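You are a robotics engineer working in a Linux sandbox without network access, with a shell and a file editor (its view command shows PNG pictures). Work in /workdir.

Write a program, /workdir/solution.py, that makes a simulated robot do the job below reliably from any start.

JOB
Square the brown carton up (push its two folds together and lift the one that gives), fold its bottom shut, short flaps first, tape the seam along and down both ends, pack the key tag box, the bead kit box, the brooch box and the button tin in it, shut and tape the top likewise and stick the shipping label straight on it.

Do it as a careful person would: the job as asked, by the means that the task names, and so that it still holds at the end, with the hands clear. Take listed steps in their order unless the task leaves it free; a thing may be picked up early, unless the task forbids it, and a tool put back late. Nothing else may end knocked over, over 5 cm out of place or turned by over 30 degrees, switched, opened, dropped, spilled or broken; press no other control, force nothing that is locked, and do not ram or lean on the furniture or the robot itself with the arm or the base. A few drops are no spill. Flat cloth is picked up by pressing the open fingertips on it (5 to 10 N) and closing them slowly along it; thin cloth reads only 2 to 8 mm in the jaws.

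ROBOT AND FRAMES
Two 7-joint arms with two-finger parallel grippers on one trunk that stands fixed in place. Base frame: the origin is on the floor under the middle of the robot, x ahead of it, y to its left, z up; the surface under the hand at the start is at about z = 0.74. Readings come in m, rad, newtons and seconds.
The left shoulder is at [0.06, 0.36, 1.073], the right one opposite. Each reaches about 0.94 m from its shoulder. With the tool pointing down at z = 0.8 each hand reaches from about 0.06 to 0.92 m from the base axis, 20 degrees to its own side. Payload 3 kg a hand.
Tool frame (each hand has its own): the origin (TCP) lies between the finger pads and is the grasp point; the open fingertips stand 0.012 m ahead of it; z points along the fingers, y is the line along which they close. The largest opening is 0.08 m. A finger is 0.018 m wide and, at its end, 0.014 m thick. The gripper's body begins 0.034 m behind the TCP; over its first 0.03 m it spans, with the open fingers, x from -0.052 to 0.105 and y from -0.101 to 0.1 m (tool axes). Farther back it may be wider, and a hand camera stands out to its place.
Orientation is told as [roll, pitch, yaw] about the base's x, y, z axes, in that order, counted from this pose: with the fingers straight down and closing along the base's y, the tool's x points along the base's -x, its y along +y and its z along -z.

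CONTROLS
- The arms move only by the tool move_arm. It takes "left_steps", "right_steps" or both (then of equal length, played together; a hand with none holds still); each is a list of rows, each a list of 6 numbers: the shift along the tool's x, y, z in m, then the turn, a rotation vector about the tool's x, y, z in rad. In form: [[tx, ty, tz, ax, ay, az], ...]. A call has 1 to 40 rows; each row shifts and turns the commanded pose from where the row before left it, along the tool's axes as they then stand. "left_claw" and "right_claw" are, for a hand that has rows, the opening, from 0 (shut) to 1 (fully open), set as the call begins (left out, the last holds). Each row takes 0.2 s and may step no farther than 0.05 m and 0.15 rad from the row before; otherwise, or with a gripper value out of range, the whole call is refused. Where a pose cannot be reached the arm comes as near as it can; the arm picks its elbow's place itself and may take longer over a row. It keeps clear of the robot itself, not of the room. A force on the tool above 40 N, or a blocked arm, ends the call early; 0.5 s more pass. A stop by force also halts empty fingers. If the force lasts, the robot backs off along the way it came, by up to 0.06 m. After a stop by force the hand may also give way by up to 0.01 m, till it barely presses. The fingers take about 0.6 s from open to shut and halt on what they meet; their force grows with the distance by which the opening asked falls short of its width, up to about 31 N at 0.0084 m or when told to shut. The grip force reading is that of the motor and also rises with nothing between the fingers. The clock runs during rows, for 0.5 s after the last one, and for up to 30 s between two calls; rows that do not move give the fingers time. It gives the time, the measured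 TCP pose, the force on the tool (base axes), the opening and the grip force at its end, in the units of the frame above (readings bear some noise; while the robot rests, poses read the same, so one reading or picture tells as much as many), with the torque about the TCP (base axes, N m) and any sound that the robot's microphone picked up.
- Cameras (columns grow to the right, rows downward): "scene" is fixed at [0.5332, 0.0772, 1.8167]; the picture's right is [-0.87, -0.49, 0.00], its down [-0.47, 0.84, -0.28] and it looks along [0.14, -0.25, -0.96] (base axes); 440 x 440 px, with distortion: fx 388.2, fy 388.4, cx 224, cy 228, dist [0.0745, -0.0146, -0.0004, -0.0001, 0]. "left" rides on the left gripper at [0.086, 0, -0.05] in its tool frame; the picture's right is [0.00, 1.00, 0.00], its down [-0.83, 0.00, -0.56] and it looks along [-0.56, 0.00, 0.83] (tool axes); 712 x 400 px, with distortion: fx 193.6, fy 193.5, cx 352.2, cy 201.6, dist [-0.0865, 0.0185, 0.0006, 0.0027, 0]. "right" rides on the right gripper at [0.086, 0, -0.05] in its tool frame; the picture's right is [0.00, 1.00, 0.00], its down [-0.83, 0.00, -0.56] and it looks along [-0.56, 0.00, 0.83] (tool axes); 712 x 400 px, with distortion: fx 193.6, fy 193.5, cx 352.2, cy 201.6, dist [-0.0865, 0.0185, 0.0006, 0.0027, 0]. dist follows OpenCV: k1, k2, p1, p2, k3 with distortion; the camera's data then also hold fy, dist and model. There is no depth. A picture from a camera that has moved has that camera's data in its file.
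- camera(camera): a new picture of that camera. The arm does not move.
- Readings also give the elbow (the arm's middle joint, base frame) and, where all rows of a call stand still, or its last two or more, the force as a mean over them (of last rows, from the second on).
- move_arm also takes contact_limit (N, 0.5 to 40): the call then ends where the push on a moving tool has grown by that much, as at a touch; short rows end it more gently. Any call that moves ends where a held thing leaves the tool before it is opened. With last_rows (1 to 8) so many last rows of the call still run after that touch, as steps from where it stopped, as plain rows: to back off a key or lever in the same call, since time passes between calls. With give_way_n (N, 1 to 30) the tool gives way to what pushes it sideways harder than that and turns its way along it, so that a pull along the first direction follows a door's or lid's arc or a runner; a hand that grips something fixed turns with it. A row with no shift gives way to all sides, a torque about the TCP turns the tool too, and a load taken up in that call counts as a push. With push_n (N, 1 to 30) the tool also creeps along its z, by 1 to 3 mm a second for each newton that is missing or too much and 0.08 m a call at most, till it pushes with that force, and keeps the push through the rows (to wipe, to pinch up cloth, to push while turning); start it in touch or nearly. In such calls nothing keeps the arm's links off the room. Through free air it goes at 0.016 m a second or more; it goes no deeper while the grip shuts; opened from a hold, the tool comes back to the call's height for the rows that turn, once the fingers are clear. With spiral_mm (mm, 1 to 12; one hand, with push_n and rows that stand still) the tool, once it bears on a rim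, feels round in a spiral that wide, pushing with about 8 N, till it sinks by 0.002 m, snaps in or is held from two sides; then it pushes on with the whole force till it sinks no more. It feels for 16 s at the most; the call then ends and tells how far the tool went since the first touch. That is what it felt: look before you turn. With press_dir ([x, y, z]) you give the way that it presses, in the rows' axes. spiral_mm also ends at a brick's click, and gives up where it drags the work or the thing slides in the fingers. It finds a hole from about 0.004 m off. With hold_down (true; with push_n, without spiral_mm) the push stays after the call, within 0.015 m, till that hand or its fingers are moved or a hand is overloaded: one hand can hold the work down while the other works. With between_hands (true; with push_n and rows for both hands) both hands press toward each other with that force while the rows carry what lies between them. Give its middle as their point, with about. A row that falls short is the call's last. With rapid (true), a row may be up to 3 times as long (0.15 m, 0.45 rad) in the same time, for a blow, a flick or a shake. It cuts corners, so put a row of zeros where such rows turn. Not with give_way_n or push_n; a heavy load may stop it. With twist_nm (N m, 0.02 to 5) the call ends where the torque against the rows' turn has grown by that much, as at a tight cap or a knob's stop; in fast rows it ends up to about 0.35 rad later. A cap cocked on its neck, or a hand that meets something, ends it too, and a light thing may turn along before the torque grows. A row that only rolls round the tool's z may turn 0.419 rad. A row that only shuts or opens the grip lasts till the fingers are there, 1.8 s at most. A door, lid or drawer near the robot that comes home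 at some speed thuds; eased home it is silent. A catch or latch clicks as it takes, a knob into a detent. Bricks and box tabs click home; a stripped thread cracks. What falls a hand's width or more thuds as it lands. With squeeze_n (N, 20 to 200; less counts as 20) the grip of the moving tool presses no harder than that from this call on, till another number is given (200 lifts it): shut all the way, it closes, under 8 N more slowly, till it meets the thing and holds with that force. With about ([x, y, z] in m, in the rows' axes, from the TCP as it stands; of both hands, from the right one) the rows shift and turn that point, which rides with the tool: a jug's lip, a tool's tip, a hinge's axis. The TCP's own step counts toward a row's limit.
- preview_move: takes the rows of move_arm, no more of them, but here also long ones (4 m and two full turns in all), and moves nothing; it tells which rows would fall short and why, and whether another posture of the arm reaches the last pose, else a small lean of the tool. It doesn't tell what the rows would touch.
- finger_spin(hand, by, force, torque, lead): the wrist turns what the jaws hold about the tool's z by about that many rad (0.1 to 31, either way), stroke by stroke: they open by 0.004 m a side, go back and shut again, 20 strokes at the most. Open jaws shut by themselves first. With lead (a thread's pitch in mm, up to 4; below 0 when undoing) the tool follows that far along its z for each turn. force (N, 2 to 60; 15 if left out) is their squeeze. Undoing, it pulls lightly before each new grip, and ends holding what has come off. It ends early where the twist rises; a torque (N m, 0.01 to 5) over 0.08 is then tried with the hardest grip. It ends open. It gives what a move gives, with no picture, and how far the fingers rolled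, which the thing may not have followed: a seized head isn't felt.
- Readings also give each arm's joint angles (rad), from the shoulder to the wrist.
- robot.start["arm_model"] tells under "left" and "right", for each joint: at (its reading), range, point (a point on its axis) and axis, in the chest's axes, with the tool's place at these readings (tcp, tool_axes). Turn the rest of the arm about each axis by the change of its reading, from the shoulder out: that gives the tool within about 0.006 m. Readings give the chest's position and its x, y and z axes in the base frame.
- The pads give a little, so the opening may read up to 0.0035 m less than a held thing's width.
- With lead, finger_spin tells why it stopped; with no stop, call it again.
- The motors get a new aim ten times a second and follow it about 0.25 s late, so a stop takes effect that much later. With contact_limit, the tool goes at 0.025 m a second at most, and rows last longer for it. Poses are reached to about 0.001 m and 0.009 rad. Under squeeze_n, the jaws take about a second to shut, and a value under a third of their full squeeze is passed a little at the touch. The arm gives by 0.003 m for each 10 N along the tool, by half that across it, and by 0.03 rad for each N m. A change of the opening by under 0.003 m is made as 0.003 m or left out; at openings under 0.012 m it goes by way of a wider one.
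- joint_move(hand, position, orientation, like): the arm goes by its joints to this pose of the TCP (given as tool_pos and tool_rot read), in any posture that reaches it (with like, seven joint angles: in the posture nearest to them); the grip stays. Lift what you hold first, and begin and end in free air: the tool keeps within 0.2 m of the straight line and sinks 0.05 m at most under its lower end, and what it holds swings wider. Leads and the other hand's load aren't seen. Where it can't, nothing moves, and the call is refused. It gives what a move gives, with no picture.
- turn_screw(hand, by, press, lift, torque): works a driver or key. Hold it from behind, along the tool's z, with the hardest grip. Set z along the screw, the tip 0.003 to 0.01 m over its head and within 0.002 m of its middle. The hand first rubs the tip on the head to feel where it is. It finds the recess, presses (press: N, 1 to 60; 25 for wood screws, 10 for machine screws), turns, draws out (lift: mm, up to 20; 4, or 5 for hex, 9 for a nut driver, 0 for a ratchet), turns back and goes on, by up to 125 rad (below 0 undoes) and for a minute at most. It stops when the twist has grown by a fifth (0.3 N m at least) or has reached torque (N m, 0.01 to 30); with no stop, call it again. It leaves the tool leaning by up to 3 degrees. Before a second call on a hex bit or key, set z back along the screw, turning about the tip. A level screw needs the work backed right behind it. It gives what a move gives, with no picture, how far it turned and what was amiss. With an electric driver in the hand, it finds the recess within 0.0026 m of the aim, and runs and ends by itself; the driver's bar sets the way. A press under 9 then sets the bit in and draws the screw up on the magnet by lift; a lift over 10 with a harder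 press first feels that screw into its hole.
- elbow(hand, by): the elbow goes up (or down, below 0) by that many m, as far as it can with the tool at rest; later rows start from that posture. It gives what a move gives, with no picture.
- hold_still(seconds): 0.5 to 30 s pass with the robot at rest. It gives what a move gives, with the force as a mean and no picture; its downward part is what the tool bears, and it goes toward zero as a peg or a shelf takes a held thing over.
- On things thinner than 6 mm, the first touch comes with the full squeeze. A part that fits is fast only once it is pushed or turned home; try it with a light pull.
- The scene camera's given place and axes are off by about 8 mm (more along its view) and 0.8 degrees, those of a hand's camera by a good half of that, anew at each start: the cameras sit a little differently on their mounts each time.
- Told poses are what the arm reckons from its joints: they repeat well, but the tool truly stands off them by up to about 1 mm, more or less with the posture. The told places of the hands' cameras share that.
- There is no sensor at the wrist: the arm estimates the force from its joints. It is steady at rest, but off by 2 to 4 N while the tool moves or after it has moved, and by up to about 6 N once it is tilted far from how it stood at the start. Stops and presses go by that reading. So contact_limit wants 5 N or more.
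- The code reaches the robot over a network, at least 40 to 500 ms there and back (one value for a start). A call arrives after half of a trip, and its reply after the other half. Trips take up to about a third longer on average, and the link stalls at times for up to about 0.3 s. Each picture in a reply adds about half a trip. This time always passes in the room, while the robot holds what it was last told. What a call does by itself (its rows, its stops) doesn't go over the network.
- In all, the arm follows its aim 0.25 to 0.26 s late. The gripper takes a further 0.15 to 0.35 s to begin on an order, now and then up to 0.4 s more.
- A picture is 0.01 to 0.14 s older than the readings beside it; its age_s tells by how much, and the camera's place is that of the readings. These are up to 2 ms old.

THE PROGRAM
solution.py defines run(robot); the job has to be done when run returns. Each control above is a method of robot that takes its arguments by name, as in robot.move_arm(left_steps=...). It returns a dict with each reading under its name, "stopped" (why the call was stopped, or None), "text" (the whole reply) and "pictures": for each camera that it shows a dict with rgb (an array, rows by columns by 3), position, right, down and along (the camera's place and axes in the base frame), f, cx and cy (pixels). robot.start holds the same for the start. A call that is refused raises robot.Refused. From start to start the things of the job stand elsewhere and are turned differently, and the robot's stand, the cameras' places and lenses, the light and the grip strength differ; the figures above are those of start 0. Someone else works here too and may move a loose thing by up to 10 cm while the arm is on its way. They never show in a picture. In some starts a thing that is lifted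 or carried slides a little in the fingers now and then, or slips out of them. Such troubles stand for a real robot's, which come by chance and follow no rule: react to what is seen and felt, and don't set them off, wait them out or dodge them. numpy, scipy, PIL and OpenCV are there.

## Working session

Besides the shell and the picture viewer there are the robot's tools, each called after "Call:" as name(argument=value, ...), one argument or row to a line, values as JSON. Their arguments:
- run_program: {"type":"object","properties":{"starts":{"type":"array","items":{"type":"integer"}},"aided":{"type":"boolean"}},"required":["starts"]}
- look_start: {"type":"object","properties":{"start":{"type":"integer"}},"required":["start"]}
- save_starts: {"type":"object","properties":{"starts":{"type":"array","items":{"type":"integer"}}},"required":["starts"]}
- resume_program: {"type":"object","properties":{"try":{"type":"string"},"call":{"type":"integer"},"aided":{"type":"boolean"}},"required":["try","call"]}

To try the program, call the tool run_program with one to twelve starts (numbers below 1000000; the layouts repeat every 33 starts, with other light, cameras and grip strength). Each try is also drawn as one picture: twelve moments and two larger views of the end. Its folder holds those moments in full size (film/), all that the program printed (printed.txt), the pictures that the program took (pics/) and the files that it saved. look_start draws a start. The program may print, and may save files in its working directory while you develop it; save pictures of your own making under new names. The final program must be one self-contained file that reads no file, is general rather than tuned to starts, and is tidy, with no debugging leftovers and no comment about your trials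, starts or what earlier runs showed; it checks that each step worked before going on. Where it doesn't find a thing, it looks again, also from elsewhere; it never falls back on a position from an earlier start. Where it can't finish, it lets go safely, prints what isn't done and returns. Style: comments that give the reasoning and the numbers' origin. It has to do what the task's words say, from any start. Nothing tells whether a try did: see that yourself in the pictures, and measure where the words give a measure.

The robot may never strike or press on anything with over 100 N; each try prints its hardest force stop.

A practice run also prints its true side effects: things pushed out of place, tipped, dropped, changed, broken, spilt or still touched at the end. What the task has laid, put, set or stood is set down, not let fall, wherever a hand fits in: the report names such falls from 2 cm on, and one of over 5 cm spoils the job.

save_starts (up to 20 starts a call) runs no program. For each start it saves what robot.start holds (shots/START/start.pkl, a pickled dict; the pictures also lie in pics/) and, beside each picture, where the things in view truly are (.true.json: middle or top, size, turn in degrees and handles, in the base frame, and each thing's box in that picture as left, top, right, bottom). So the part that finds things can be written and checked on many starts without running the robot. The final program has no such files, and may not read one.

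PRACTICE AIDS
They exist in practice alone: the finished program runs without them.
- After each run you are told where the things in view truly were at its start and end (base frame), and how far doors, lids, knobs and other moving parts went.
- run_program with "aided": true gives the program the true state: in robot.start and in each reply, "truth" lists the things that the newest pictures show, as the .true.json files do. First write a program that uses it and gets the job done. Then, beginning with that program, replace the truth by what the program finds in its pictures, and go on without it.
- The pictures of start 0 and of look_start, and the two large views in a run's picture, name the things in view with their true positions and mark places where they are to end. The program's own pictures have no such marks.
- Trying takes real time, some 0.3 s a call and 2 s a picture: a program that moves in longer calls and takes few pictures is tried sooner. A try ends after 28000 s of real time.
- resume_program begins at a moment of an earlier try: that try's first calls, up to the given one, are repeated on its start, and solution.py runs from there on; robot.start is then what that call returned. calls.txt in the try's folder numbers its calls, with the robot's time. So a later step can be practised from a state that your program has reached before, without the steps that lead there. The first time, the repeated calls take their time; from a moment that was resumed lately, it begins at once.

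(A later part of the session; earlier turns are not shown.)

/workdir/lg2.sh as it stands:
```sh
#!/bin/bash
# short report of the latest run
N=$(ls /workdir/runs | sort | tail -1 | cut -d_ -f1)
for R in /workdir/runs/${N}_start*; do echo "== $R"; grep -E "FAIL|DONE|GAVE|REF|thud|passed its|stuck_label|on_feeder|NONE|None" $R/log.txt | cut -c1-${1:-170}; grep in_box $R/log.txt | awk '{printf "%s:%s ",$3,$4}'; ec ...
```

Call:
run_program(
  starts=[2,24,28,11,7,27],
  aided=true,
)

```text
start 2: the program ran to its end; ended at 1534 s after 721 calls; force stops 0; side effects: none; picture: runs/118_start2/film.png
truly, at the start (base frame, m): brown carton middle [0.661, -0.155, 0.742], turned -60.0 degrees; key tag box middle [0.599, 0.08, 0.754], turned -76.0 degrees; brown carton inside top [0.622, -0.177, 0.818], turned -60.0 degrees; bead kit box middle [0.647, 0.27, 0.757], turned 99.0 degrees; brooch box middle [0.834, 0.202, 0.756], turned 87.0 degrees; button tin middle [0.717, 0.073, 0.754], turned -156.0 degrees; shipping label middle [0.852, 0.069, 0.815], turned -110.0 degrees; brown carton back bottom flap middle [0.66, -0.329, 0.751], turned to 0.0 degrees (shut 90.0, open 0.0); brown carton front bottom flap middle [0.584, -0.2, 0.742], turned to 0.0 degrees (shut 90.0, open 0.0); brown carton left bottom flap middle [0.57, -0.167, 0.748], turned to 0.0 degrees (shut 90.0, open 0.0); brown carton back wall middle [0.736, -0.284, 0.751], turned to 178.0 degrees (shut 90.0, open 0.0); brown carton left wall middle [0.643, -0.124, 0.748], turned to 2.0 degrees (shut 90.0, open 0.0); brown carton left top flap middle [0.717, -0.082, 0.748], turned to 0.0 degrees (shut 90.0, open 0.0); brown carton back top flap middle [0.813, -0.24, 0.751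], turned to 0.0 degrees (shut 90.0, open 0.0); brown carton front top flap middle [0.738, -0.11, 0.742], turned to 0.0 degrees (shut 90.0, open 0.0); label feeder middle [0.877, 0.06, 0.777], turned -110.0 degrees
truly, at the end (base frame, m): brown carton middle [0.669, -0.078, 0.792], turned -39.0 degrees; shipping label middle [0.597, -0.165, 0.845], turned -129.0 degrees
truly, parts that move: brown carton back bottom flap turns from 90 (shut) to 0 (open) degrees: 0 at the start, -1.1 to 90.3 on the way, 90 at the end; brown carton front bottom flap turns from 90 (shut) to 0 (open) degrees: 0 at the start, 0 to 90.3 on the way, 90 at the end; brown carton left bottom flap turns from 90 (shut) to 0 (open) degrees: 0 at the start, 0 to 148.3 on the way, 89.7 at the end; brown carton back wall turns from 90 (shut) to 0 (open) degrees: 178 at the start, 45 to 178 on the way, 90.3 at the end; brown carton left wall turns from 90 (shut) to 0 (open) degrees: 2 at the start, 2 to 135 on the way, 89.7 at the end; brown carton left top flap turns from 90 (shut) to 0 (open) degrees: 0 at the start, -0.2 to 142.7 on the way, 89.9 at the end; brown carton back top flap turns from 90 (shut) to 0 (open) degrees: 0 at the start, -1 to 90.3 on the way, 90.2 at the end; brown carton front top flap turns from 90 (shut) to 0 (open) degrees: 0 at the start, -126.3 to 90.3 on the way, 90.1 at the end

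start 24: the program ran to its end; ended at 1550 s after 696 calls; force stops 0; side effects: none; picture: runs/118_start24/film.png
truly, at the start (base frame, m): brown carton middle [0.699, -0.113, 0.742], turned -114.0 degrees; key tag box middle [0.556, 0.239, 0.754], turned -166.0 degrees; brown carton inside top [0.658, -0.095, 0.818], turned -114.0 degrees; bead kit box middle [0.554, 0.092, 0.757], turned 32.0 degrees; brooch box middle [0.767, 0.21, 0.756], turned -55.0 degrees; button tin middle [0.699, 0.064, 0.754], turned -104.0 degrees; shipping label middle [0.858, 0.01, 0.815], turned -71.0 degrees; brown carton back bottom flap middle [0.556, -0.213, 0.751], turned to 0.0 degrees (shut 90.0, open 0.0); brown carton back wall middle [0.637, -0.25, 0.751], turned to 178.0 degrees (shut 90.0, open 0.0); brown carton front bottom flap middle [0.618, -0.077, 0.742], turned to 0.0 degrees (shut 90.0, open 0.0); brown carton back top flap middle [0.718, -0.287, 0.751], turned to 0.0 degrees (shut 90.0, open 0.0); brown carton left bottom flap middle [0.636, -0.046, 0.748], turned to 0.0 degrees (shut 90.0, open 0.0); brown carton left wall middle [0.713, -0.081, 0.748], turned to 2.0 degrees (shut 90.0, open 0.0); brown carton front top flap middle [0.78, -0.15, 0.742], turned to 0.0 degrees (shut 90.0, open 0.0); red tape gun middle [0.689, -0.485, 0.769], turned 23.0 degrees; brown carton left top flap middle [0.791, -0.116, 0.748], turned to 0.0 degrees (shut 90.0, open 0.0)
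truly, at the end (base frame, m): brown carton middle [0.625, -0.095, 0.792], turned -39.0 degrees; shipping label middle [0.554, -0.183, 0.845], turned -128.0 degrees
truly, parts that move: brown carton back bottom flap turns from 90 (shut) to 0 (open) degrees: 0 at the start, -1.2 to 90.3 on the way, 90 at the end; brown carton back wall turns from 90 (shut) to 0 (open) degrees: 178 at the start, 45 to 178 on the way, 90.3 at the end; brown carton front bottom flap turns from 90 (shut) to 0 (open) degrees: 0 at the start, 0 to 90.4 on the way, 90 at the end; brown carton back top flap turns from 90 (shut) to 0 (open) degrees: 0 at the start, -0.5 to 90.3 on the way, 90.2 at the end; brown carton left bottom flap turns from 90 (shut) to 0 (open) degrees: 0 at the start, 0 to 148.3 on the way, 89.7 at the end; brown carton left wall turns from 90 (shut) to 0 (open) degrees: 2 at the start, 2 to 135 on the way, 89.7 at the end; brown carton front top flap turns from 90 (shut) to 0 (open) degrees: 0 at the start, -126.9 to 90.4 on the way, 90.2 at the end; brown carton left top flap turns from 90 (shut) to 0 (open) degrees: 0 at the start, -0.2 to 147.3 on the way, 89.9 at the end

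start 28: the program ran to its end; ended at 789 s after 359 calls; force stops 1, the hardest at 55 N; side effects: order carton front bottom is still touched; picture: runs/118_start28/film.png
truly, at the start (base frame, m): brown carton middle [0.755, -0.244, 0.742], turned -84.0 degrees; key tag box middle [0.609, -0.012, 0.754], turned 138.0 degrees; brown carton inside top [0.711, -0.248, 0.818], turned -84.0 degrees; bead kit box middle [0.638, 0.109, 0.757], turned -98.0 degrees; brooch box middle [0.73, 0.141, 0.756], turned -125.0 degrees; button tin middle [0.732, -0.053, 0.754], turned -153.0 degrees; shipping label middle [0.855, 0.085, 0.815], turned -119.0 degrees; brown carton back bottom flap middle [0.682, -0.402, 0.751], turned to 0.0 degrees (shut 90.0, open 0.0); brown carton front bottom flap middle [0.667, -0.253, 0.742], turned to 0.0 degrees (shut 90.0, open 0.0); brown carton left bottom flap middle [0.667, -0.217, 0.748], turned to 0.0 degrees (shut 90.0, open 0.0); label feeder middle [0.878, 0.072, 0.777], turned -119.0 degrees; brown carton back wall middle [0.771, -0.393, 0.751], turned to 178.0 degrees (shut 90.0, open 0.0); brown carton left wall middle [0.752, -0.209, 0.748], turned to 2.0 degrees (shut 90.0, open 0.0); brown carton back top flap middle [0.859, -0.384, 0.751], turned to 0.0 degrees (shut 90.0, open 0.0)
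truly, at the end (base frame, m): brown carton middle [0.559, -0.155, 0.867], turned -53.0 degrees; key tag box middle [0.672, 0.279, 0.754], turned 180.0 degrees; brown carton inside top [0.62, -0.109, 0.912], turned -53.0 degrees; bead kit box middle [0.786, 0.299, 0.757], turned 180.0 degrees; brooch box middle [0.743, 0.201, 0.756], turned -91.0 degrees; button tin middle [0.585, 0.219, 0.754], turned 117.0 degrees; shipping label middle [0.855, 0.085, 0.815], turned -119.0 degrees; red tape gun middle [0.763, -0.43, 0.789], turned -98.0 degrees; brown carton right wall middle [0.688, -0.198, 0.866], turned to 89.8 degrees (shut 90.0, open 0.0); brown carton right top flap middle [0.688, -0.198, 0.781], turned to -1.2 degrees (shut 90.0, open 0.0); brown carton front bottom flap middle [0.59, -0.132, 0.917], turned to 91.0 degrees (shut 90.0, open 0.0); brown carton back bottom flap middle [0.652, -0.085, 0.917], turned to 90.3 degrees (shut 90.0, open 0.0); brown carton front top flap middle [0.558, -0.155, 0.778], turned to -1.7 degrees (shut 90.0, open 0.0); brown carton back wall middle [0.682, -0.062, 0.867], turned to 90.2 degrees (shut 90.0, open 0.0); brown carton left bottom flap middle [0.576, -0.049, 0.907], turned to 100.8 degrees (shut 90.0, open 0.0); leaflet middle [1.174, -0.353, 0.873], turned -96.0 degrees
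truly, parts that move: brown carton back bottom flap turns from 90 (shut) to 0 (open) degrees: 0 at the start, 0 to 90.3 on the way, 90.3 at the end; brown carton front bottom flap turns from 90 (shut) to 0 (open) degrees: 0 at the start, 0 to 91 on the way, 91 at the end; brown carton left bottom flap turns from 90 (shut) to 0 (open) degrees: 0 at the start, 0 to 151.7 on the way, 100.8 at the end; brown carton back wall turns from 90 (shut) to 0 (open) degrees: 178 at the start, 45 to 178 on the way, 90.2 at the end; brown carton left wall turns from 90 (shut) to 0 (open) degrees: 2 at the start, 2 to 135 on the way, 89.8 at the end; brown carton back top flap turns from 90 (shut) to 0 (open) degrees: 0 at the start, -0.5 to 2.9 on the way, 2.9 at the end; brown carton right bottom flap turns from 90 (shut) to 0 (open) degrees: -0 at the start, -0.1 to 149.3 on the way, 100 at the end; brown carton front top flap turns from 90 (shut) to 0 (open) degrees: 0 at the start, -2 to 2.1 on the way, -1.7 at the end
Trouble in taping the bottom: what was held has left the hand
Trouble in taping the bottom: stopped in row 5 (right hand): the force on the tool passed its limit at 55 N (t
Trouble in taping the bottom: stopped in row 7 (right hand): the arm was blocked (forearm on something outside
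GAVE UP taping the bottom Trouble('stopped in row 7 (right hand): the arm was blocked (forearm on something outside); the comm

start 11: the program ran to its end; ended at 1830 s after 810 calls; force stops 0; side effects: none; picture: runs/118_start11/film.png
truly, at the start (base frame, m): brown carton middle [0.632, -0.051, 0.742], turned -92.0 degrees; key tag box middle [0.444, 0.015, 0.754], turned 122.0 degrees; brown carton inside top [0.588, -0.05, 0.818], turned -92.0 degrees; bead kit box middle [0.55, 0.157, 0.757], turned -25.0 degrees; brooch box middle [0.577, 0.27, 0.756], turned -11.0 degrees; button tin middle [0.428, 0.228, 0.754], turned -70.0 degrees; shipping label middle [0.7, 0.172, 0.815], turned -106.0 degrees; brown carton back bottom flap middle [0.539, -0.198, 0.751], turned to 0.0 degrees (shut 90.0, open 0.0); brown carton back wall middle [0.627, -0.201, 0.751], turned to 178.0 degrees (shut 90.0, open 0.0); brown carton front bottom flap middle [0.544, -0.048, 0.742], turned to 0.0 degrees (shut 90.0, open 0.0); brown carton left bottom flap middle [0.549, -0.013, 0.748], turned to 0.0 degrees (shut 90.0, open 0.0); brown carton left wall middle [0.634, -0.016, 0.748], turned to 2.0 degrees (shut 90.0, open 0.0); brown carton back top flap middle [0.716, -0.204, 0.751], turned to 0.0 degrees (shut 90.0, open 0.0); brown carton front top flap middle [0.721, -0.054, 0.742], turned to 0.0 degrees (shut 90.0, open 0.0); brown carton left top flap middle [0.719, -0.019, 0.748], turned to 0.0 degrees (shut 90.0, open 0.0); label feeder middle [0.725, 0.165, 0.777], turned -106.0 degrees
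truly, at the end (base frame, m): brown carton middle [0.564, -0.062, 0.792], turned -54.0 degrees; shipping label middle [0.7, 0.172, 0.815], turned -106.0 degrees; brown carton left top flap middle [0.459, -0.049, 0.839], turned to 90.0 degrees (shut 90.0, open 0.0); brown carton left wall middle [0.436, -0.018, 0.792], turned to 89.5 degrees (shut 90.0, open 0.0); brown carton back top flap middle [0.471, -0.132, 0.843], turned to 90.3 degrees (shut 90.0, open 0.0); brown carton front top flap middle [0.533, -0.085, 0.843], turned to 90.3 degrees (shut 90.0, open 0.0); brown carton back wall middle [0.441, -0.154, 0.792], turned to 90.5 degrees (shut 90.0, open 0.0); brown carton right top flap middle [0.546, -0.168, 0.839], turned to 90.0 degrees (shut 90.0, open 0.0); brown carton right wall middle [0.568, -0.199, 0.792], turned to 89.5 degrees (shut 90.0, open 0.0); red tape gun middle [0.649, -0.376, 0.769], turned 1.0 degrees; label feeder middle [0.725, 0.165, 0.777], turned -106.0 degrees
truly, parts that move: brown carton back bottom flap turns from 90 (shut) to 0 (open) degrees: 0 at the start, -1 to 90.3 on the way, 90 at the end; brown carton back wall turns from 90 (shut) to 0 (open) degrees: 178 at the start, 45 to 178 on the way, 90.5 at the end; brown carton front bottom flap turns from 90 (shut) to 0 (open) degrees: 0 at the start, 0 to 90.3 on the way, 90 at the end; brown carton left bottom flap turns from 90 (shut) to 0 (open) degrees: 0 at the start, 0 to 146.7 on the way, 89.7 at the end; brown carton left wall turns from 90 (shut) to 0 (open) degrees: 2 at the start, 2 to 135 on the way, 89.5 at the end; brown carton back top flap turns from 90 (shut) to 0 (open) degrees: 0 at the start, -0.9 to 90.3 on the way, 90.3 at the end; brown carton front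 top flap turns from 90 (shut) to 0 (open) degrees: 0 at the start, -127.2 to 90.4 on the way, 90.3 at the end; brown carton left top flap turns from 90 (shut) to 0 (open) degrees: 0 at the start, -0.3 to 143.7 on the way, 90 at the end
Trouble in making room: the key tag box is not in the hand
Trouble in taping the bottom: what was held has left the hand
Trouble in taping the top: the right hand fell short
Trouble in taping the top: what was held has left the hand
Trouble in taping the top: the left hand fell short
GAVE UP taping the top Hindered('the left hand fell short')

start 7: the program ran to its end; ended at 1795 s after 764 calls; force stops 0; side effects: none; picture: runs/118_start7/film.png
truly, at the start (base frame, m): key tag box middle [0.441, 0.171, 0.754], turned 57.0 degrees; brown carton inside top [0.585, -0.006, 0.818], turned -125.0 degrees; bead kit box middle [0.469, 0.315, 0.757], turned -94.0 degrees; brooch box middle [0.581, 0.299, 0.756], turned 6.0 degrees; button tin middle [0.543, 0.189, 0.754], turned -79.0 degrees; shipping label middle [0.689, 0.215, 0.815], turned -117.0 degrees; brown carton back wall middle [0.535, -0.154, 0.751], turned to 178.0 degrees (shut 90.0, open 0.0); brown carton back bottom flap middle [0.462, -0.103, 0.751], turned to 0.0 degrees (shut 90.0, open 0.0); brown carton right bottom flap middle [0.445, -0.134, 0.744], turned to -0.0 degrees (shut 90.0, open 0.0); brown carton back top flap middle [0.608, -0.205, 0.751], turned to 0.0 degrees (shut 90.0, open 0.0); brown carton front bottom flap middle [0.548, 0.02, 0.742], turned to 0.0 degrees (shut 90.0, open 0.0); brown carton left wall middle [0.641, -0.003, 0.748], turned to 2.0 degrees (shut 90.0, open 0.0); brown carton front top flap middle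 [0.694, -0.083, 0.742], turned to 0.0 degrees (shut 90.0, open 0.0); brown carton left bottom flap middle [0.572, 0.046, 0.748], turned to 0.0 degrees (shut 90.0, open 0.0); brown carton left top flap middle [0.711, -0.052, 0.748], turned to 0.0 degrees (shut 90.0, open 0.0); red tape gun middle [0.69, -0.386, 0.769], turned 27.0 degrees
truly, at the end (base frame, m): brown carton middle [0.627, -0.079, 0.792], turned -39.0 degrees; shipping label middle [0.555, -0.16, 0.845], turned -128.0 degrees
truly, parts that move: brown carton back wall turns from 90 (shut) to 0 (open) degrees: 178 at the start, 45 to 178 on the way, 90.4 at the end; brown carton back bottom flap turns from 90 (shut) to 0 (open) degrees: 0 at the start, 0 to 90.4 on the way, 90 at the end; brown carton right bottom flap turns from 90 (shut) to 0 (open) degrees: -0 at the start, -0 to 153.5 on the way, 89.7 at the end; brown carton back top flap turns from 90 (shut) to 0 (open) degrees: 0 at the start, -0.7 to 90.3 on the way, 90.2 at the end; brown carton front bottom flap turns from 90 (shut) to 0 (open) degrees: 0 at the start, 0 to 90.4 on the way, 90 at the end; brown carton left wall turns from 90 (shut) to 0 (open) degrees: 2 at the start, 2 to 135 on the way, 89.6 at the end; brown carton front top flap turns from 90 (shut) to 0 (open) degrees: 0 at the start, -126.9 to 90.4 on the way, 90.2 at the end; brown carton left bottom flap turns from 90 (shut) to 0 (open) degrees: 0 at the start, 0 to 149 on the way, 89.7 at the end
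Trouble in taping the top: what was held has left the hand

start 27: the program ran to its end; ended at 1680 s after 725 calls; force stops 0; side effects: none; picture: runs/118_start27/film.png
truly, at the start (base frame, m): brown carton middle [0.554, -0.038, 0.742], turned -96.0 degrees; key tag box middle [0.443, 0.172, 0.754], turned -3.0 degrees; brown carton inside top [0.509, -0.034, 0.818], turned -96.0 degrees; bead kit box middle [0.438, 0.326, 0.757], turned -143.0 degrees; brooch box middle [0.577, 0.305, 0.756], turned 28.0 degrees; button tin middle [0.574, 0.139, 0.754], turned -33.0 degrees; shipping label middle [0.734, 0.165, 0.815], turned -109.0 degrees; brown carton left bottom flap middle [0.473, 0.005, 0.748], turned to 0.0 degrees (shut 90.0, open 0.0); brown carton front bottom flap middle [0.465, -0.029, 0.742], turned to 0.0 degrees (shut 90.0, open 0.0); brown carton left wall middle [0.557, -0.003, 0.748], turned to 2.0 degrees (shut 90.0, open 0.0); brown carton back bottom flap middle [0.451, -0.178, 0.751], turned to 0.0 degrees (shut 90.0, open 0.0); brown carton back wall middle [0.539, -0.187, 0.751], turned to 178.0 degrees (shut 90.0, open 0.0); brown carton left top flap middle [0.642, -0.012, 0.748], turned to 0.0 degrees (shut 90.0, open 0.0); brown carton front top flap middle [0.642, -0.047, 0.742], turned to 0.0 degrees (shut 90.0, open 0.0); brown carton back top flap middle [0.627, -0.196, 0.751], turned to 0.0 degrees (shut 90.0, open 0.0); label feeder middle [0.759, 0.157, 0.777], turned -109.0 degrees
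truly, at the end (base frame, m): brown carton middle [0.624, -0.075, 0.792], turned -38.0 degrees; shipping label middle [0.555, -0.162, 0.845], turned -128.0 degrees
truly, parts that move: brown carton left bottom flap turns from 90 (shut) to 0 (open) degrees: 0 at the start, -0.1 to 150.6 on the way, 89.7 at the end; brown carton front bottom flap turns from 90 (shut) to 0 (open) degrees: 0 at the start, 0 to 90.3 on the way, 90 at the end; brown carton left wall turns from 90 (shut) to 0 (open) degrees: 2 at the start, 2 to 135 on the way, 89.8 at the end; brown carton back bottom flap turns from 90 (shut) to 0 (open) degrees: 0 at the start, -1.5 to 90.3 on the way, 90 at the end; brown carton back wall turns from 90 (shut) to 0 (open) degrees: 178 at the start, 45 to 178 on the way, 90.2 at the end; brown carton left top flap turns from 90 (shut) to 0 (open) degrees: 0 at the start, 0 to 144 on the way, 89.9 at the end; brown carton front top flap turns from 90 (shut) to 0 (open) degrees: 0 at the start, -127.5 to 90.4 on the way, 90.2 at the end; brown carton back top flap turns from 90 (shut) to 0 (open) degrees: 0 at the start, -0.5 to 90.3 on the way, 90.2 at the end
```

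```bash
cd /workdir; ./lg2.sh 200 | grep -v "^$" | cut -c1-230; sed -n '/STEP 5/,$p' runs/118_start28/log.txt | tail -62 | cut -c1-230
```

```text
== /workdir/runs/118_start11
FAILED making room Slipped('the key tag box is not in the hand') take_hold:1328 < pick:1321 < put_aside:1361 < make_room:1228 < watched:2005
#196 t444  R [0.613 -0.394 0.981] F[-2.1 0.1 0.8] w0.0000 >> heard: thud | stopped in row 7 (right hand): the held thing left the tool; the commanded pose is now the measured one
FAILED taping the bottom Slipped('what was held has left the hand') arrive:305 < move:290 < take_gun:1578 < tape:1551 < watched:2005
FAILED taping the top Hindered('the right hand fell short') arrive:309 < move:290 < prepare:359 < put_gun:1617 < tape:1553
FAILED taping the top Slipped('what was held has left the hand') arrive:305 < move:290 < fetch_gun:1642 < tape:1538 < watched:2005
FAILED taping the top Hindered('the left hand fell short') arrive:309 < move:290 < prepare:359 < tape:1548 < watched:2005
FAILED taping the top Hindered('the left hand fell short') arrive:309 < move:290 < prepare:359 < tape:1548 < watched:2005
GAVE UP
bead:0 broo:0 key:0 butt:140 bead:984 broo:222 key:0 butt:186 broo:834 key:0 butt:5 key:1137 butt:13 butt:1016 
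0.09 0.05 0.05 0.09 0.27 1.00 1.00 1.00 0.05 0.00 0.27 1.00 1.00 0.23 
[2.3 1.5 -1.3] tilt 90 [1.4 0.6 -1.2] tilt 90 [1.8 1.1 -1.5] tilt 89 [1.3 1.5 -0.9] tilt 90 [1.9 1.8 -1.8] tilt 90 [2.3 0.9 -1.5] tilt 90 
0 19 72 98 113 167 383 428 564 618 
== /workdir/runs/118_start2
  CHECK#695 on_feeder False 0.37
  CHECK#718 find_stuck_label off [-0.003 -0.005] 0.1 s0.70
DONE t1534
bead:0 broo:5 key:0 butt:694 bead:926 broo:360 key:0 butt:136 broo:1101 key:0 butt:172 key:1077 butt:569 butt:1486 
0.09 0.05 0.23 1.00 1.00 1.00 0.00 0.05 0.27 1.00 1.00 1.00 
[-1 1.2 -0.9] tilt 90 [-0.9 1.7 -0.6] tilt 90 [0.1 1 -0.6] tilt 90 [0.2 0.5 -1.5] tilt 90 [0 1 -0.3] tilt 90 [-0.1 0.6 -0.8] tilt 90 [-0.1 0.5 -0.6] tilt 89 [0.6 1 -1] tilt 89 
0 19 57 82 95 147 297 340 471 522 670 
== /workdir/runs/118_start24
  CHECK#672 on_feeder False 0.44
  CHECK#694 find_stuck_label off [-0.001 -0.006] 1.1 s0.62
DONE t1550
bead:0 broo:0 key:0 butt:0 bead:1011 broo:240 key:0 butt:0 broo:776 key:0 butt:0 key:1190 butt:5 butt:1131 
0.14 0.09 0.45 1.00 1.00 1.00 0.00 0.05 0.45 1.00 1.00 1.00 
[2.6 -0.6 -1] tilt 90 [3.4 0.2 -1.2] tilt 90 [2.2 -0 -1.7] tilt 90 [2 -0.3 -2] tilt 90 [1.7 -0.4 -1] tilt 90 [2 0.2 -1] tilt 90 [1.4 0.4 -0.5] tilt 90 [1.3 -0.5 -0.8] tilt 90 
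0 19 56 82 96 146 290 331 450 501 647 
== /workdir/runs/118_start27
  CHECK#699 on_feeder False 0.38
  CHECK#722 find_stuck_label off [-0.001 -0.002] 0.5 s0.75
DONE t1680
bead:0 broo:0 key:0 butt:0 bead:883 broo:434 key:0 butt:5 broo:1090 key:0 butt:0 key:986 butt:5 butt:1049 
0.05 0.05 0.27 1.00 1.00 1.00 0.00 0.00 0.27 1.00 1.00 1.00 
[1.7 1.8 -1] tilt 90 [2.4 1.2 -1.2] tilt 90 [0.7 1.2 -0.1] tilt 90 [1.4 1.3 -0.8] tilt 90 [1.4 0.8 -0.4] tilt 90 [2.8 -0.4 -0.3] tilt 89 [1.4 0.4 -1] tilt 90 [1.6 1.2 -0.4] tilt 89 
0 19 58 85 100 153 301 345 471 525 674 
== /workdir/runs/118_start28
#217 t468  R [0.788 -0.412 1.077] F[-1.4 0.8 -0.1] w0.0000 >> heard: thud | stopped in row 15 (right hand): the held thing left the tool; the commanded pose is now the measured one
FAILED taping the bottom Slipped('what was held has left the hand') arrive:305 < move:290 < put_gun:1615 < tape:1553 < watched:2005
#254 t543  R [0.726 -0.533 0.794] F[0.1 -0.4 -0.1] w0.0799 >> stopped in row 5 (right hand): the force on the tool passed its limit at 55 N (the readings are from after the stop); the commanded pose i
FAILED taping the bottom Trouble('stopped in row 5 (right hand): the force on the tool passed its limit at 55 N (the readings are from after the  arrive:307 < move:290 < grip_gun:1582 < fetch_gun:1641
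FAILED taping the bottom Trouble('stopped in row 7 (right hand): the arm was blocked (forearm on something outside); the commanded pose is now th arrive:307 < move:290 < fetch_gun:1640 < tape:1538 < w
FAILED taping the bottom Trouble('stopped in row 7 (right hand): the arm was blocked (forearm on something outside); the commanded pose is now th arrive:307 < move:290 < fetch_gun:1640 < tape:1538 < w
GAVE UP
0.09 0.00 
[0.9 0.7 -1.2] tilt 90 [1.9 0.2 -1.6] tilt 90 
0 19 85 109 121 171 
== /workdir/runs/118_start7
#575 t1363  R [0.706 -0.478 1.074] F[0 0.8 1.8] w0.0000 >> heard: thud | stopped in row 29 (right hand): the held thing left the tool; the commanded pose is now the measured one
FAILED taping the top Slipped('what was held has left the hand') arrive:305 < move:290 < put_gun:1615 < tape:1553 < watched:2005
  CHECK#741 on_feeder False 0.43
  CHECK#762 find_stuck_label off [-0.006 -0] 0.8 s0.79
DONE t1795
bead:0 broo:0 key:0 butt:658 bead:1003 broo:292 key:0 butt:120 broo:1090 key:0 butt:199 key:1196 butt:169 butt:1032 
0.09 0.09 0.27 1.00 1.00 1.00 0.00 0.00 0.27 1.00 1.00 1.00 
[3.1 0.8 -0.6] tilt 90 [3.2 1.4 -0.5] tilt 90 [2 0.9 -1.2] tilt 90 [2.5 1 -1] tilt 90 [2.5 0.7 -1.2] tilt 90 [2.1 -0.1 -1.2] tilt 90 [2.5 0.8 -1.1] tilt 90 [1.8 0.7 -1.1] tilt 90 
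0 19 61 88 104 156 303 348 473 528 715 
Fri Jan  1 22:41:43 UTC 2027
  SEE#297 fallen [0.706 -0.5 0.773] ypr [91 -2 178] s0.42 true ([0.705, -0.5, 0.767], 92.0, 174)
  PLAN grip [-0.07 -0.017 0] z [0.47 0 0.88] laid ypr [-121 15 -85]
#298 t639  R [0.607 -0.63 1.104] F[0.9 0 0.5] w0.0799 
#299 t644 joint_move R [0.63 -0.577 1.1] F[0.3 -0.4 0] w0.0799 q[-1.11 0.39 0.71 1.6 0.24 1.45 1.08] 
#300 t646  R [0.69 -0.611 0.84] F[0 0.7 1] w0.0799 
#301 t647  R [0.69 -0.601 0.822] F[-1.1 0.2 0.9] w0.0799 
#302 t649  R [0.691 -0.571 0.77] F[-0.7 -0.6 1.4] w0.0799 
#303 t650  R [0.691 -0.571 0.77] F[-1.1 -0.9 1.2] w0.0219 
#304 t652  R [0.691 -0.57 0.799] F[0 -1 -5] w0.0219 
#305 t660  R [0.792 -0.43 0.867] F[-2.6 1.8 -3.8] w0.0219 
#306 t663  R [0.793 -0.43 0.849] F[-2.4 2.3 -3.4] w0.0219 >> stopped in row 10 (right hand): the force on the tool changed by as much as was asked; the commanded pose now lies on the row's line, as far along as the tool got
#307 t664  R [0.793 -0.43 0.848] F[-2.4 2.7 -1.1] w0.0362 
#308 t666  R [0.739 -0.402 0.85] F[-2.9 0.6 -1] w0.0799 
#309 t668  R [0.738 -0.404 1.1] F[-2.5 1.6 0.1] w0.0799 
#310 t672 joint_move R [0.596 -0.422 1.104] F[0.2 0.4 0.7] w0.0799 q[-1.74 0.89 1.92 2.23 -1.13 1.19 0.97] 
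#311 t673  R [0.596 -0.422 1.104] F[0.1 0.4 0.8] w0.0799 
#313 t676  R [0.621 -0.614 1.104] F[0.3 1.2 -0.6] w0.0799 
#314 t677  R [0.621 -0.614 1.104] F[0.2 1.2 -0.6] w0.0799 
#316 t678  R [0.621 -0.614 1.104] F[0.2 1 -0.8] w0.0799 
#317 t682 joint_move R [0.622 -0.606 1.104] F[1.2 0.4 0.1] w0.0799 q[-2.65 -0.83 1.66 1.52 1.02 1.83 -2.53] 
#318 t684  R [0.666 -0.632 1.104] F[0.1 -0.8 0.9] w0.0799 
  SEE#319 fallen [0.749 -0.501 0.826] ypr [-96 51 -85] s0.55 true ([0.748, -0.502, 0.827], -96.0, 90)
  PLAN grip [0.004 0.019 0] z [0.94 -0.34 -0] laid ypr [0 0 52]
#320 t695  R [0.622 -0.607 1.104] F[0.2 0.5 0.5] w0.0799 
#321 t702 joint_move R [0.698 -0.431 1.1] F[-0.7 -1 1.2] w0.0799 q[1.14 1.2 -1.54 1.64 0.18 1.24 1.49] 
#322 t704  R [0.748 -0.425 0.929] F[0.2 -0.8 1.6] w0.0799 >> the right forearm leant on something, up to 43 N | hardest press of base, trunk or arm so far: 35 N | stopped in row 7 (right hand): the arm was blocked (forearm on some
FAILED taping the bottom Trouble('stopped in row 7 (right hand): the arm was blocked (forearm on something outside); the commanded pose is now th arrive:307 < move:290 < fetch_gun:1640 < tape:1538 < watched:2005
  TRUTH#323  bbf=90 btf=3 bw=90 fbf=91 ftf=-2 rbf=96 rtf=-1 rw=90 carton [0.559, -0.155, 0.869] yaw -53.0 tilt 90 gun [0.748, -0.502, 0.827] yaw -96.0 tilt 90
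#324 t706  R [0.748 -0.425 0.929] F[0.3 -0.9 1.6] w0.0799 >> the right forearm leant on something, up to 8 N | hardest press of base, trunk or arm so far: 35 N
#325 t708  R [0.75 -0.399 1.003] F[0 -1.1 -0.6] w0.0799 >> the right forearm leant on something, up to 8 N | hardest press of base, trunk or arm so far: 35 N
#326 t709  R [0.695 -0.41 1.099] F[-0.4 -0.2 0.4] w0.0799 >> hardest press of base, trunk or arm so far: 35 N
#327 t714 joint_move R [0.616 -0.294 1.18] F[0.5 0 -0.5] w0.0799 q[1.54 -0.26 -1.41 1.85 0.1 1.28 -1.46] >> hardest press of base, trunk or arm so far: 35 N
#328 t717  L [0.513 0.041 1.179] F[-0.5 -0.7 0.2] w0.0799 >> hardest press of base, trunk or arm so far: 35 N
#329 t719  L [0.512 0.038 1.179] F[-0.3 -0.8 -0.5] w0.0799 R [0.616 -0.295 1.18] F[0.9 0.6 0.6] w0.0799 >> hardest press of base, trunk or arm so far: 35 N
  SEE#331 box at [0.619 -0.11 -52.008] skew -1 flaps [87 81 89 91] e -0.2 -1.3 1.9 s0.62 true z0.866 [96 97 90 91] walls [90 90 90]
#332 t723  L [0.436 0.318 1.16] F[0.1 -0.6 -0.4] w0.0799 >> hardest press of base, trunk or arm so far: 35 N
#333 t724  L [0.434 0.32 1.16] F[0.2 -0.6 -0.4] w0.0799 >> hardest press of base, trunk or arm so far: 35 N
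#334 t728  R [0.607 -0.275 1.104] F[-0.7 0.1 -0.7] w0.0799 >> hardest press of base, trunk or arm so far: 35 N
#335 t729  R [0.607 -0.275 1.104] F[-1.1 -0.3 -0.8] w0.0799 >> hardest press of base, trunk or arm so far: 35 N
#337 t733  R [0.632 -0.466 1.104] F[-0.2 0.2 0.8] w0.0799 >> hardest press of base, trunk or arm so far: 35 N
#338 t734  R [0.632 -0.466 1.104] F[-0.4 0.2 0.8] w0.0799 >> hardest press of base, trunk or arm so far: 35 N
#340 t736  R [0.632 -0.466 1.104] F[-0.3 0.3 0.8] w0.0799 >> hardest press of base, trunk or arm so far: 35 N
#341 t742 joint_move R [0.666 -0.507 1.104] F[0.3 0.7 -0.1] w0.0799 q[-2.47 -0.98 1.52 1.53 1.21 1.9 -2.42] >> hardest press of base, trunk or arm so far: 35 N
#342 t744  R [0.748 -0.536 1.104] F[-0.1 -0.6 0.6] w0.0799 >> hardest press of base, trunk or arm so far: 35 N
  SEE#343 fallen [0.75 -0.502 0.825] ypr [-96 50 -87] s0.63 true ([0.748, -0.502, 0.827], -96.0, 90)
#344 t748  R [0.667 -0.508 1.104] F[1 -0.6 0.1] w0.0799 >> hardest press of base, trunk or arm so far: 35 N
#345 t753 joint_move R [0.553 -0.43 1.104] F[0.3 -0.6 0.8] w0.0799 q[-1.89 0.96 2.03 2.35 -1.13 1.22 0.97] >> hardest press of base, trunk or arm so far: 35 N
#346 t754  R [0.553 -0.43 1.104] F[0.3 -0.5 0.8] w0.0799 >> hardest press of base, trunk or arm so far: 35 N
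#348 t755  R [0.553 -0.43 1.104] F[0.5 -0.4 1] w0.0799 >> hardest press of base, trunk or arm so far: 35 N
#349 t762 joint_move R [0.578 -0.622 1.104] F[0.2 0.1 0.3] w0.0799 q[1.04 -0.14 -1.55 2.04 0.22 0.96 -1.24] >> hardest press of base, trunk or arm so far: 35 N
#350 t763  R [0.578 -0.622 1.104] F[0.3 0 0.3] w0.0799 >> hardest press of base, trunk or arm so far: 35 N
#352 t764  R [0.578 -0.622 1.104] F[-0.1 0.1 0.5] w0.0799 >> hardest press of base, trunk or arm so far: 35 N
#353 t768 joint_move R [0.61 -0.626 1.104] F[0.4 1.9 0.8] w0.0799 q[-0.5 0.28 -0.05 1.6 0.31 1.46 -2.19] >> hardest press of base, trunk or arm so far: 35 N
#354 t770  R [0.714 -0.689 1.103] F[-0.2 -0.1 0.9] w0.0799 >> hardest press of base, trunk or arm so far: 35 N
  SEE#355 fallen [0.749 -0.5 0.825] ypr [-95 51 -87] s0.54 true ([0.748, -0.502, 0.827], -96.0, 90)
  PLAN grip [0.004 0.019 0] z [0.94 -0.34 0] laid ypr [0 0 52]
#356 t781  R [0.61 -0.626 1.104] F[0.4 -0.9 0] w0.0799 >> hardest press of base, trunk or arm so far: 35 N
#357 t786 joint_move R [0.701 -0.429 1.1] F[0.4 -0.5 -0.7] w0.0799 q[1.14 1.16 -1.52 1.64 0.16 1.22 1.48] >> hardest press of base, trunk or arm so far: 35 N
#358 t788  R [0.744 -0.422 0.925] F[-0.9 -1 0] w0.0799 >> the right forearm leant on something, up to 24 N | hardest press of base, trunk or arm so far: 35 N | stopped in row 7 (right hand): the arm was blocked (forearm on somethi
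FAILED taping the bottom Trouble('stopped in row 7 (right hand): the arm was blocked (forearm on something outside); the commanded pose is now th arrive:307 < move:290 < fetch_gun:1640 < tape:1538 < watched:2005
  TRUTH#359  bbf=90 bw=90 fbf=91 ftf=-2 lbf=101 rbf=100 rtf=-1 rw=90 carton [0.559, -0.155, 0.867] yaw -53.0 tilt 90 gun [0.763, -0.432, 0.79] yaw -98.0 tilt 90
GAVE UP
```

```bash
cd /workdir; ls; wc -l src/*.py; ls runs | tail -20; cat mk.sh; cat lg2.sh
```

```text
col.py
dev
ed.py
kk.py
kt.py
last.sh
lay.py
lg.sh
lg2.sh
lq.sh
mk.sh
old
pics
plans.py
rec.py
runs
shots
solution.py
src
start0
tab.py
tmp
v.py
   133 src/a_geom.py
   239 src/b_arm.py
   266 src/c_poses.py
   379 src/d_eyes.py
   829 src/e_job.py
  1846 total
116_start46
116_start47
117_start15
117_start16
117_start17
117_start20
117_start21
117_start23
117_start25
117_start26
117_start27
117_start29
117_start30
117_start31
118_start11
118_start2
118_start24
118_start27
118_start28
118_start7
#!/bin/bash
# mk.sh [last step] [run_dir step] [extra dev file]: builds a development solution.py
cd /workdir
python3 - "$@" <<'PY'
import sys,glob,base64,zlib,pickle,ast
a=sys.argv[1:]; last=int(a[0]) if a else 99; state=''
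if len(a)>2:
    f=glob.glob('runs/%s*/state_%02d.pkl'%(a[1],int(a[2])))[0]; raw=open(f,'rb').read(); state=base64.b64encode(zlib.compress(raw)).decode()
    print('resume',f.split('/')[1],'call',pickle.loads(raw)['n'])
s=''.join(open(f).read() for f in sorted(glob.glob('src/*.py'))+['dev/hooks.py','dev/drive.py']+a[3:])+'LAST=%d\nSTATE=%r\n'%(last,state)
ast.parse(s); open('solution.py','w').write(s)
PY
#!/bin/bash
# short report of the latest run
N=$(ls /workdir/runs | sort | tail -1 | cut -d_ -f1)
for R in /workdir/runs/${N}_start*; do echo "== $R"; grep -E "FAIL|DONE|GAVE|REF|thud|passed its|stuck_label|on_feeder|NONE|None" $R/log.txt | cut -c1-${1:-170}; grep in_box $R/log.txt | awk '{printf "%s:%s ",$3,$4}'; echo;  grep "CHECK.*taped" $R/log.txt | awk '{printf "%s ",$6}'; echo; grep INHAND $R/log.txt | sed 's/.*\[/[/; s/ told.*//' | tr '\n' ' '; echo; grep -E "^STEP" $R/log.txt | sed 's/.*call //; s/ t.*//' | tr '\n' ' '; echo; done; date
```

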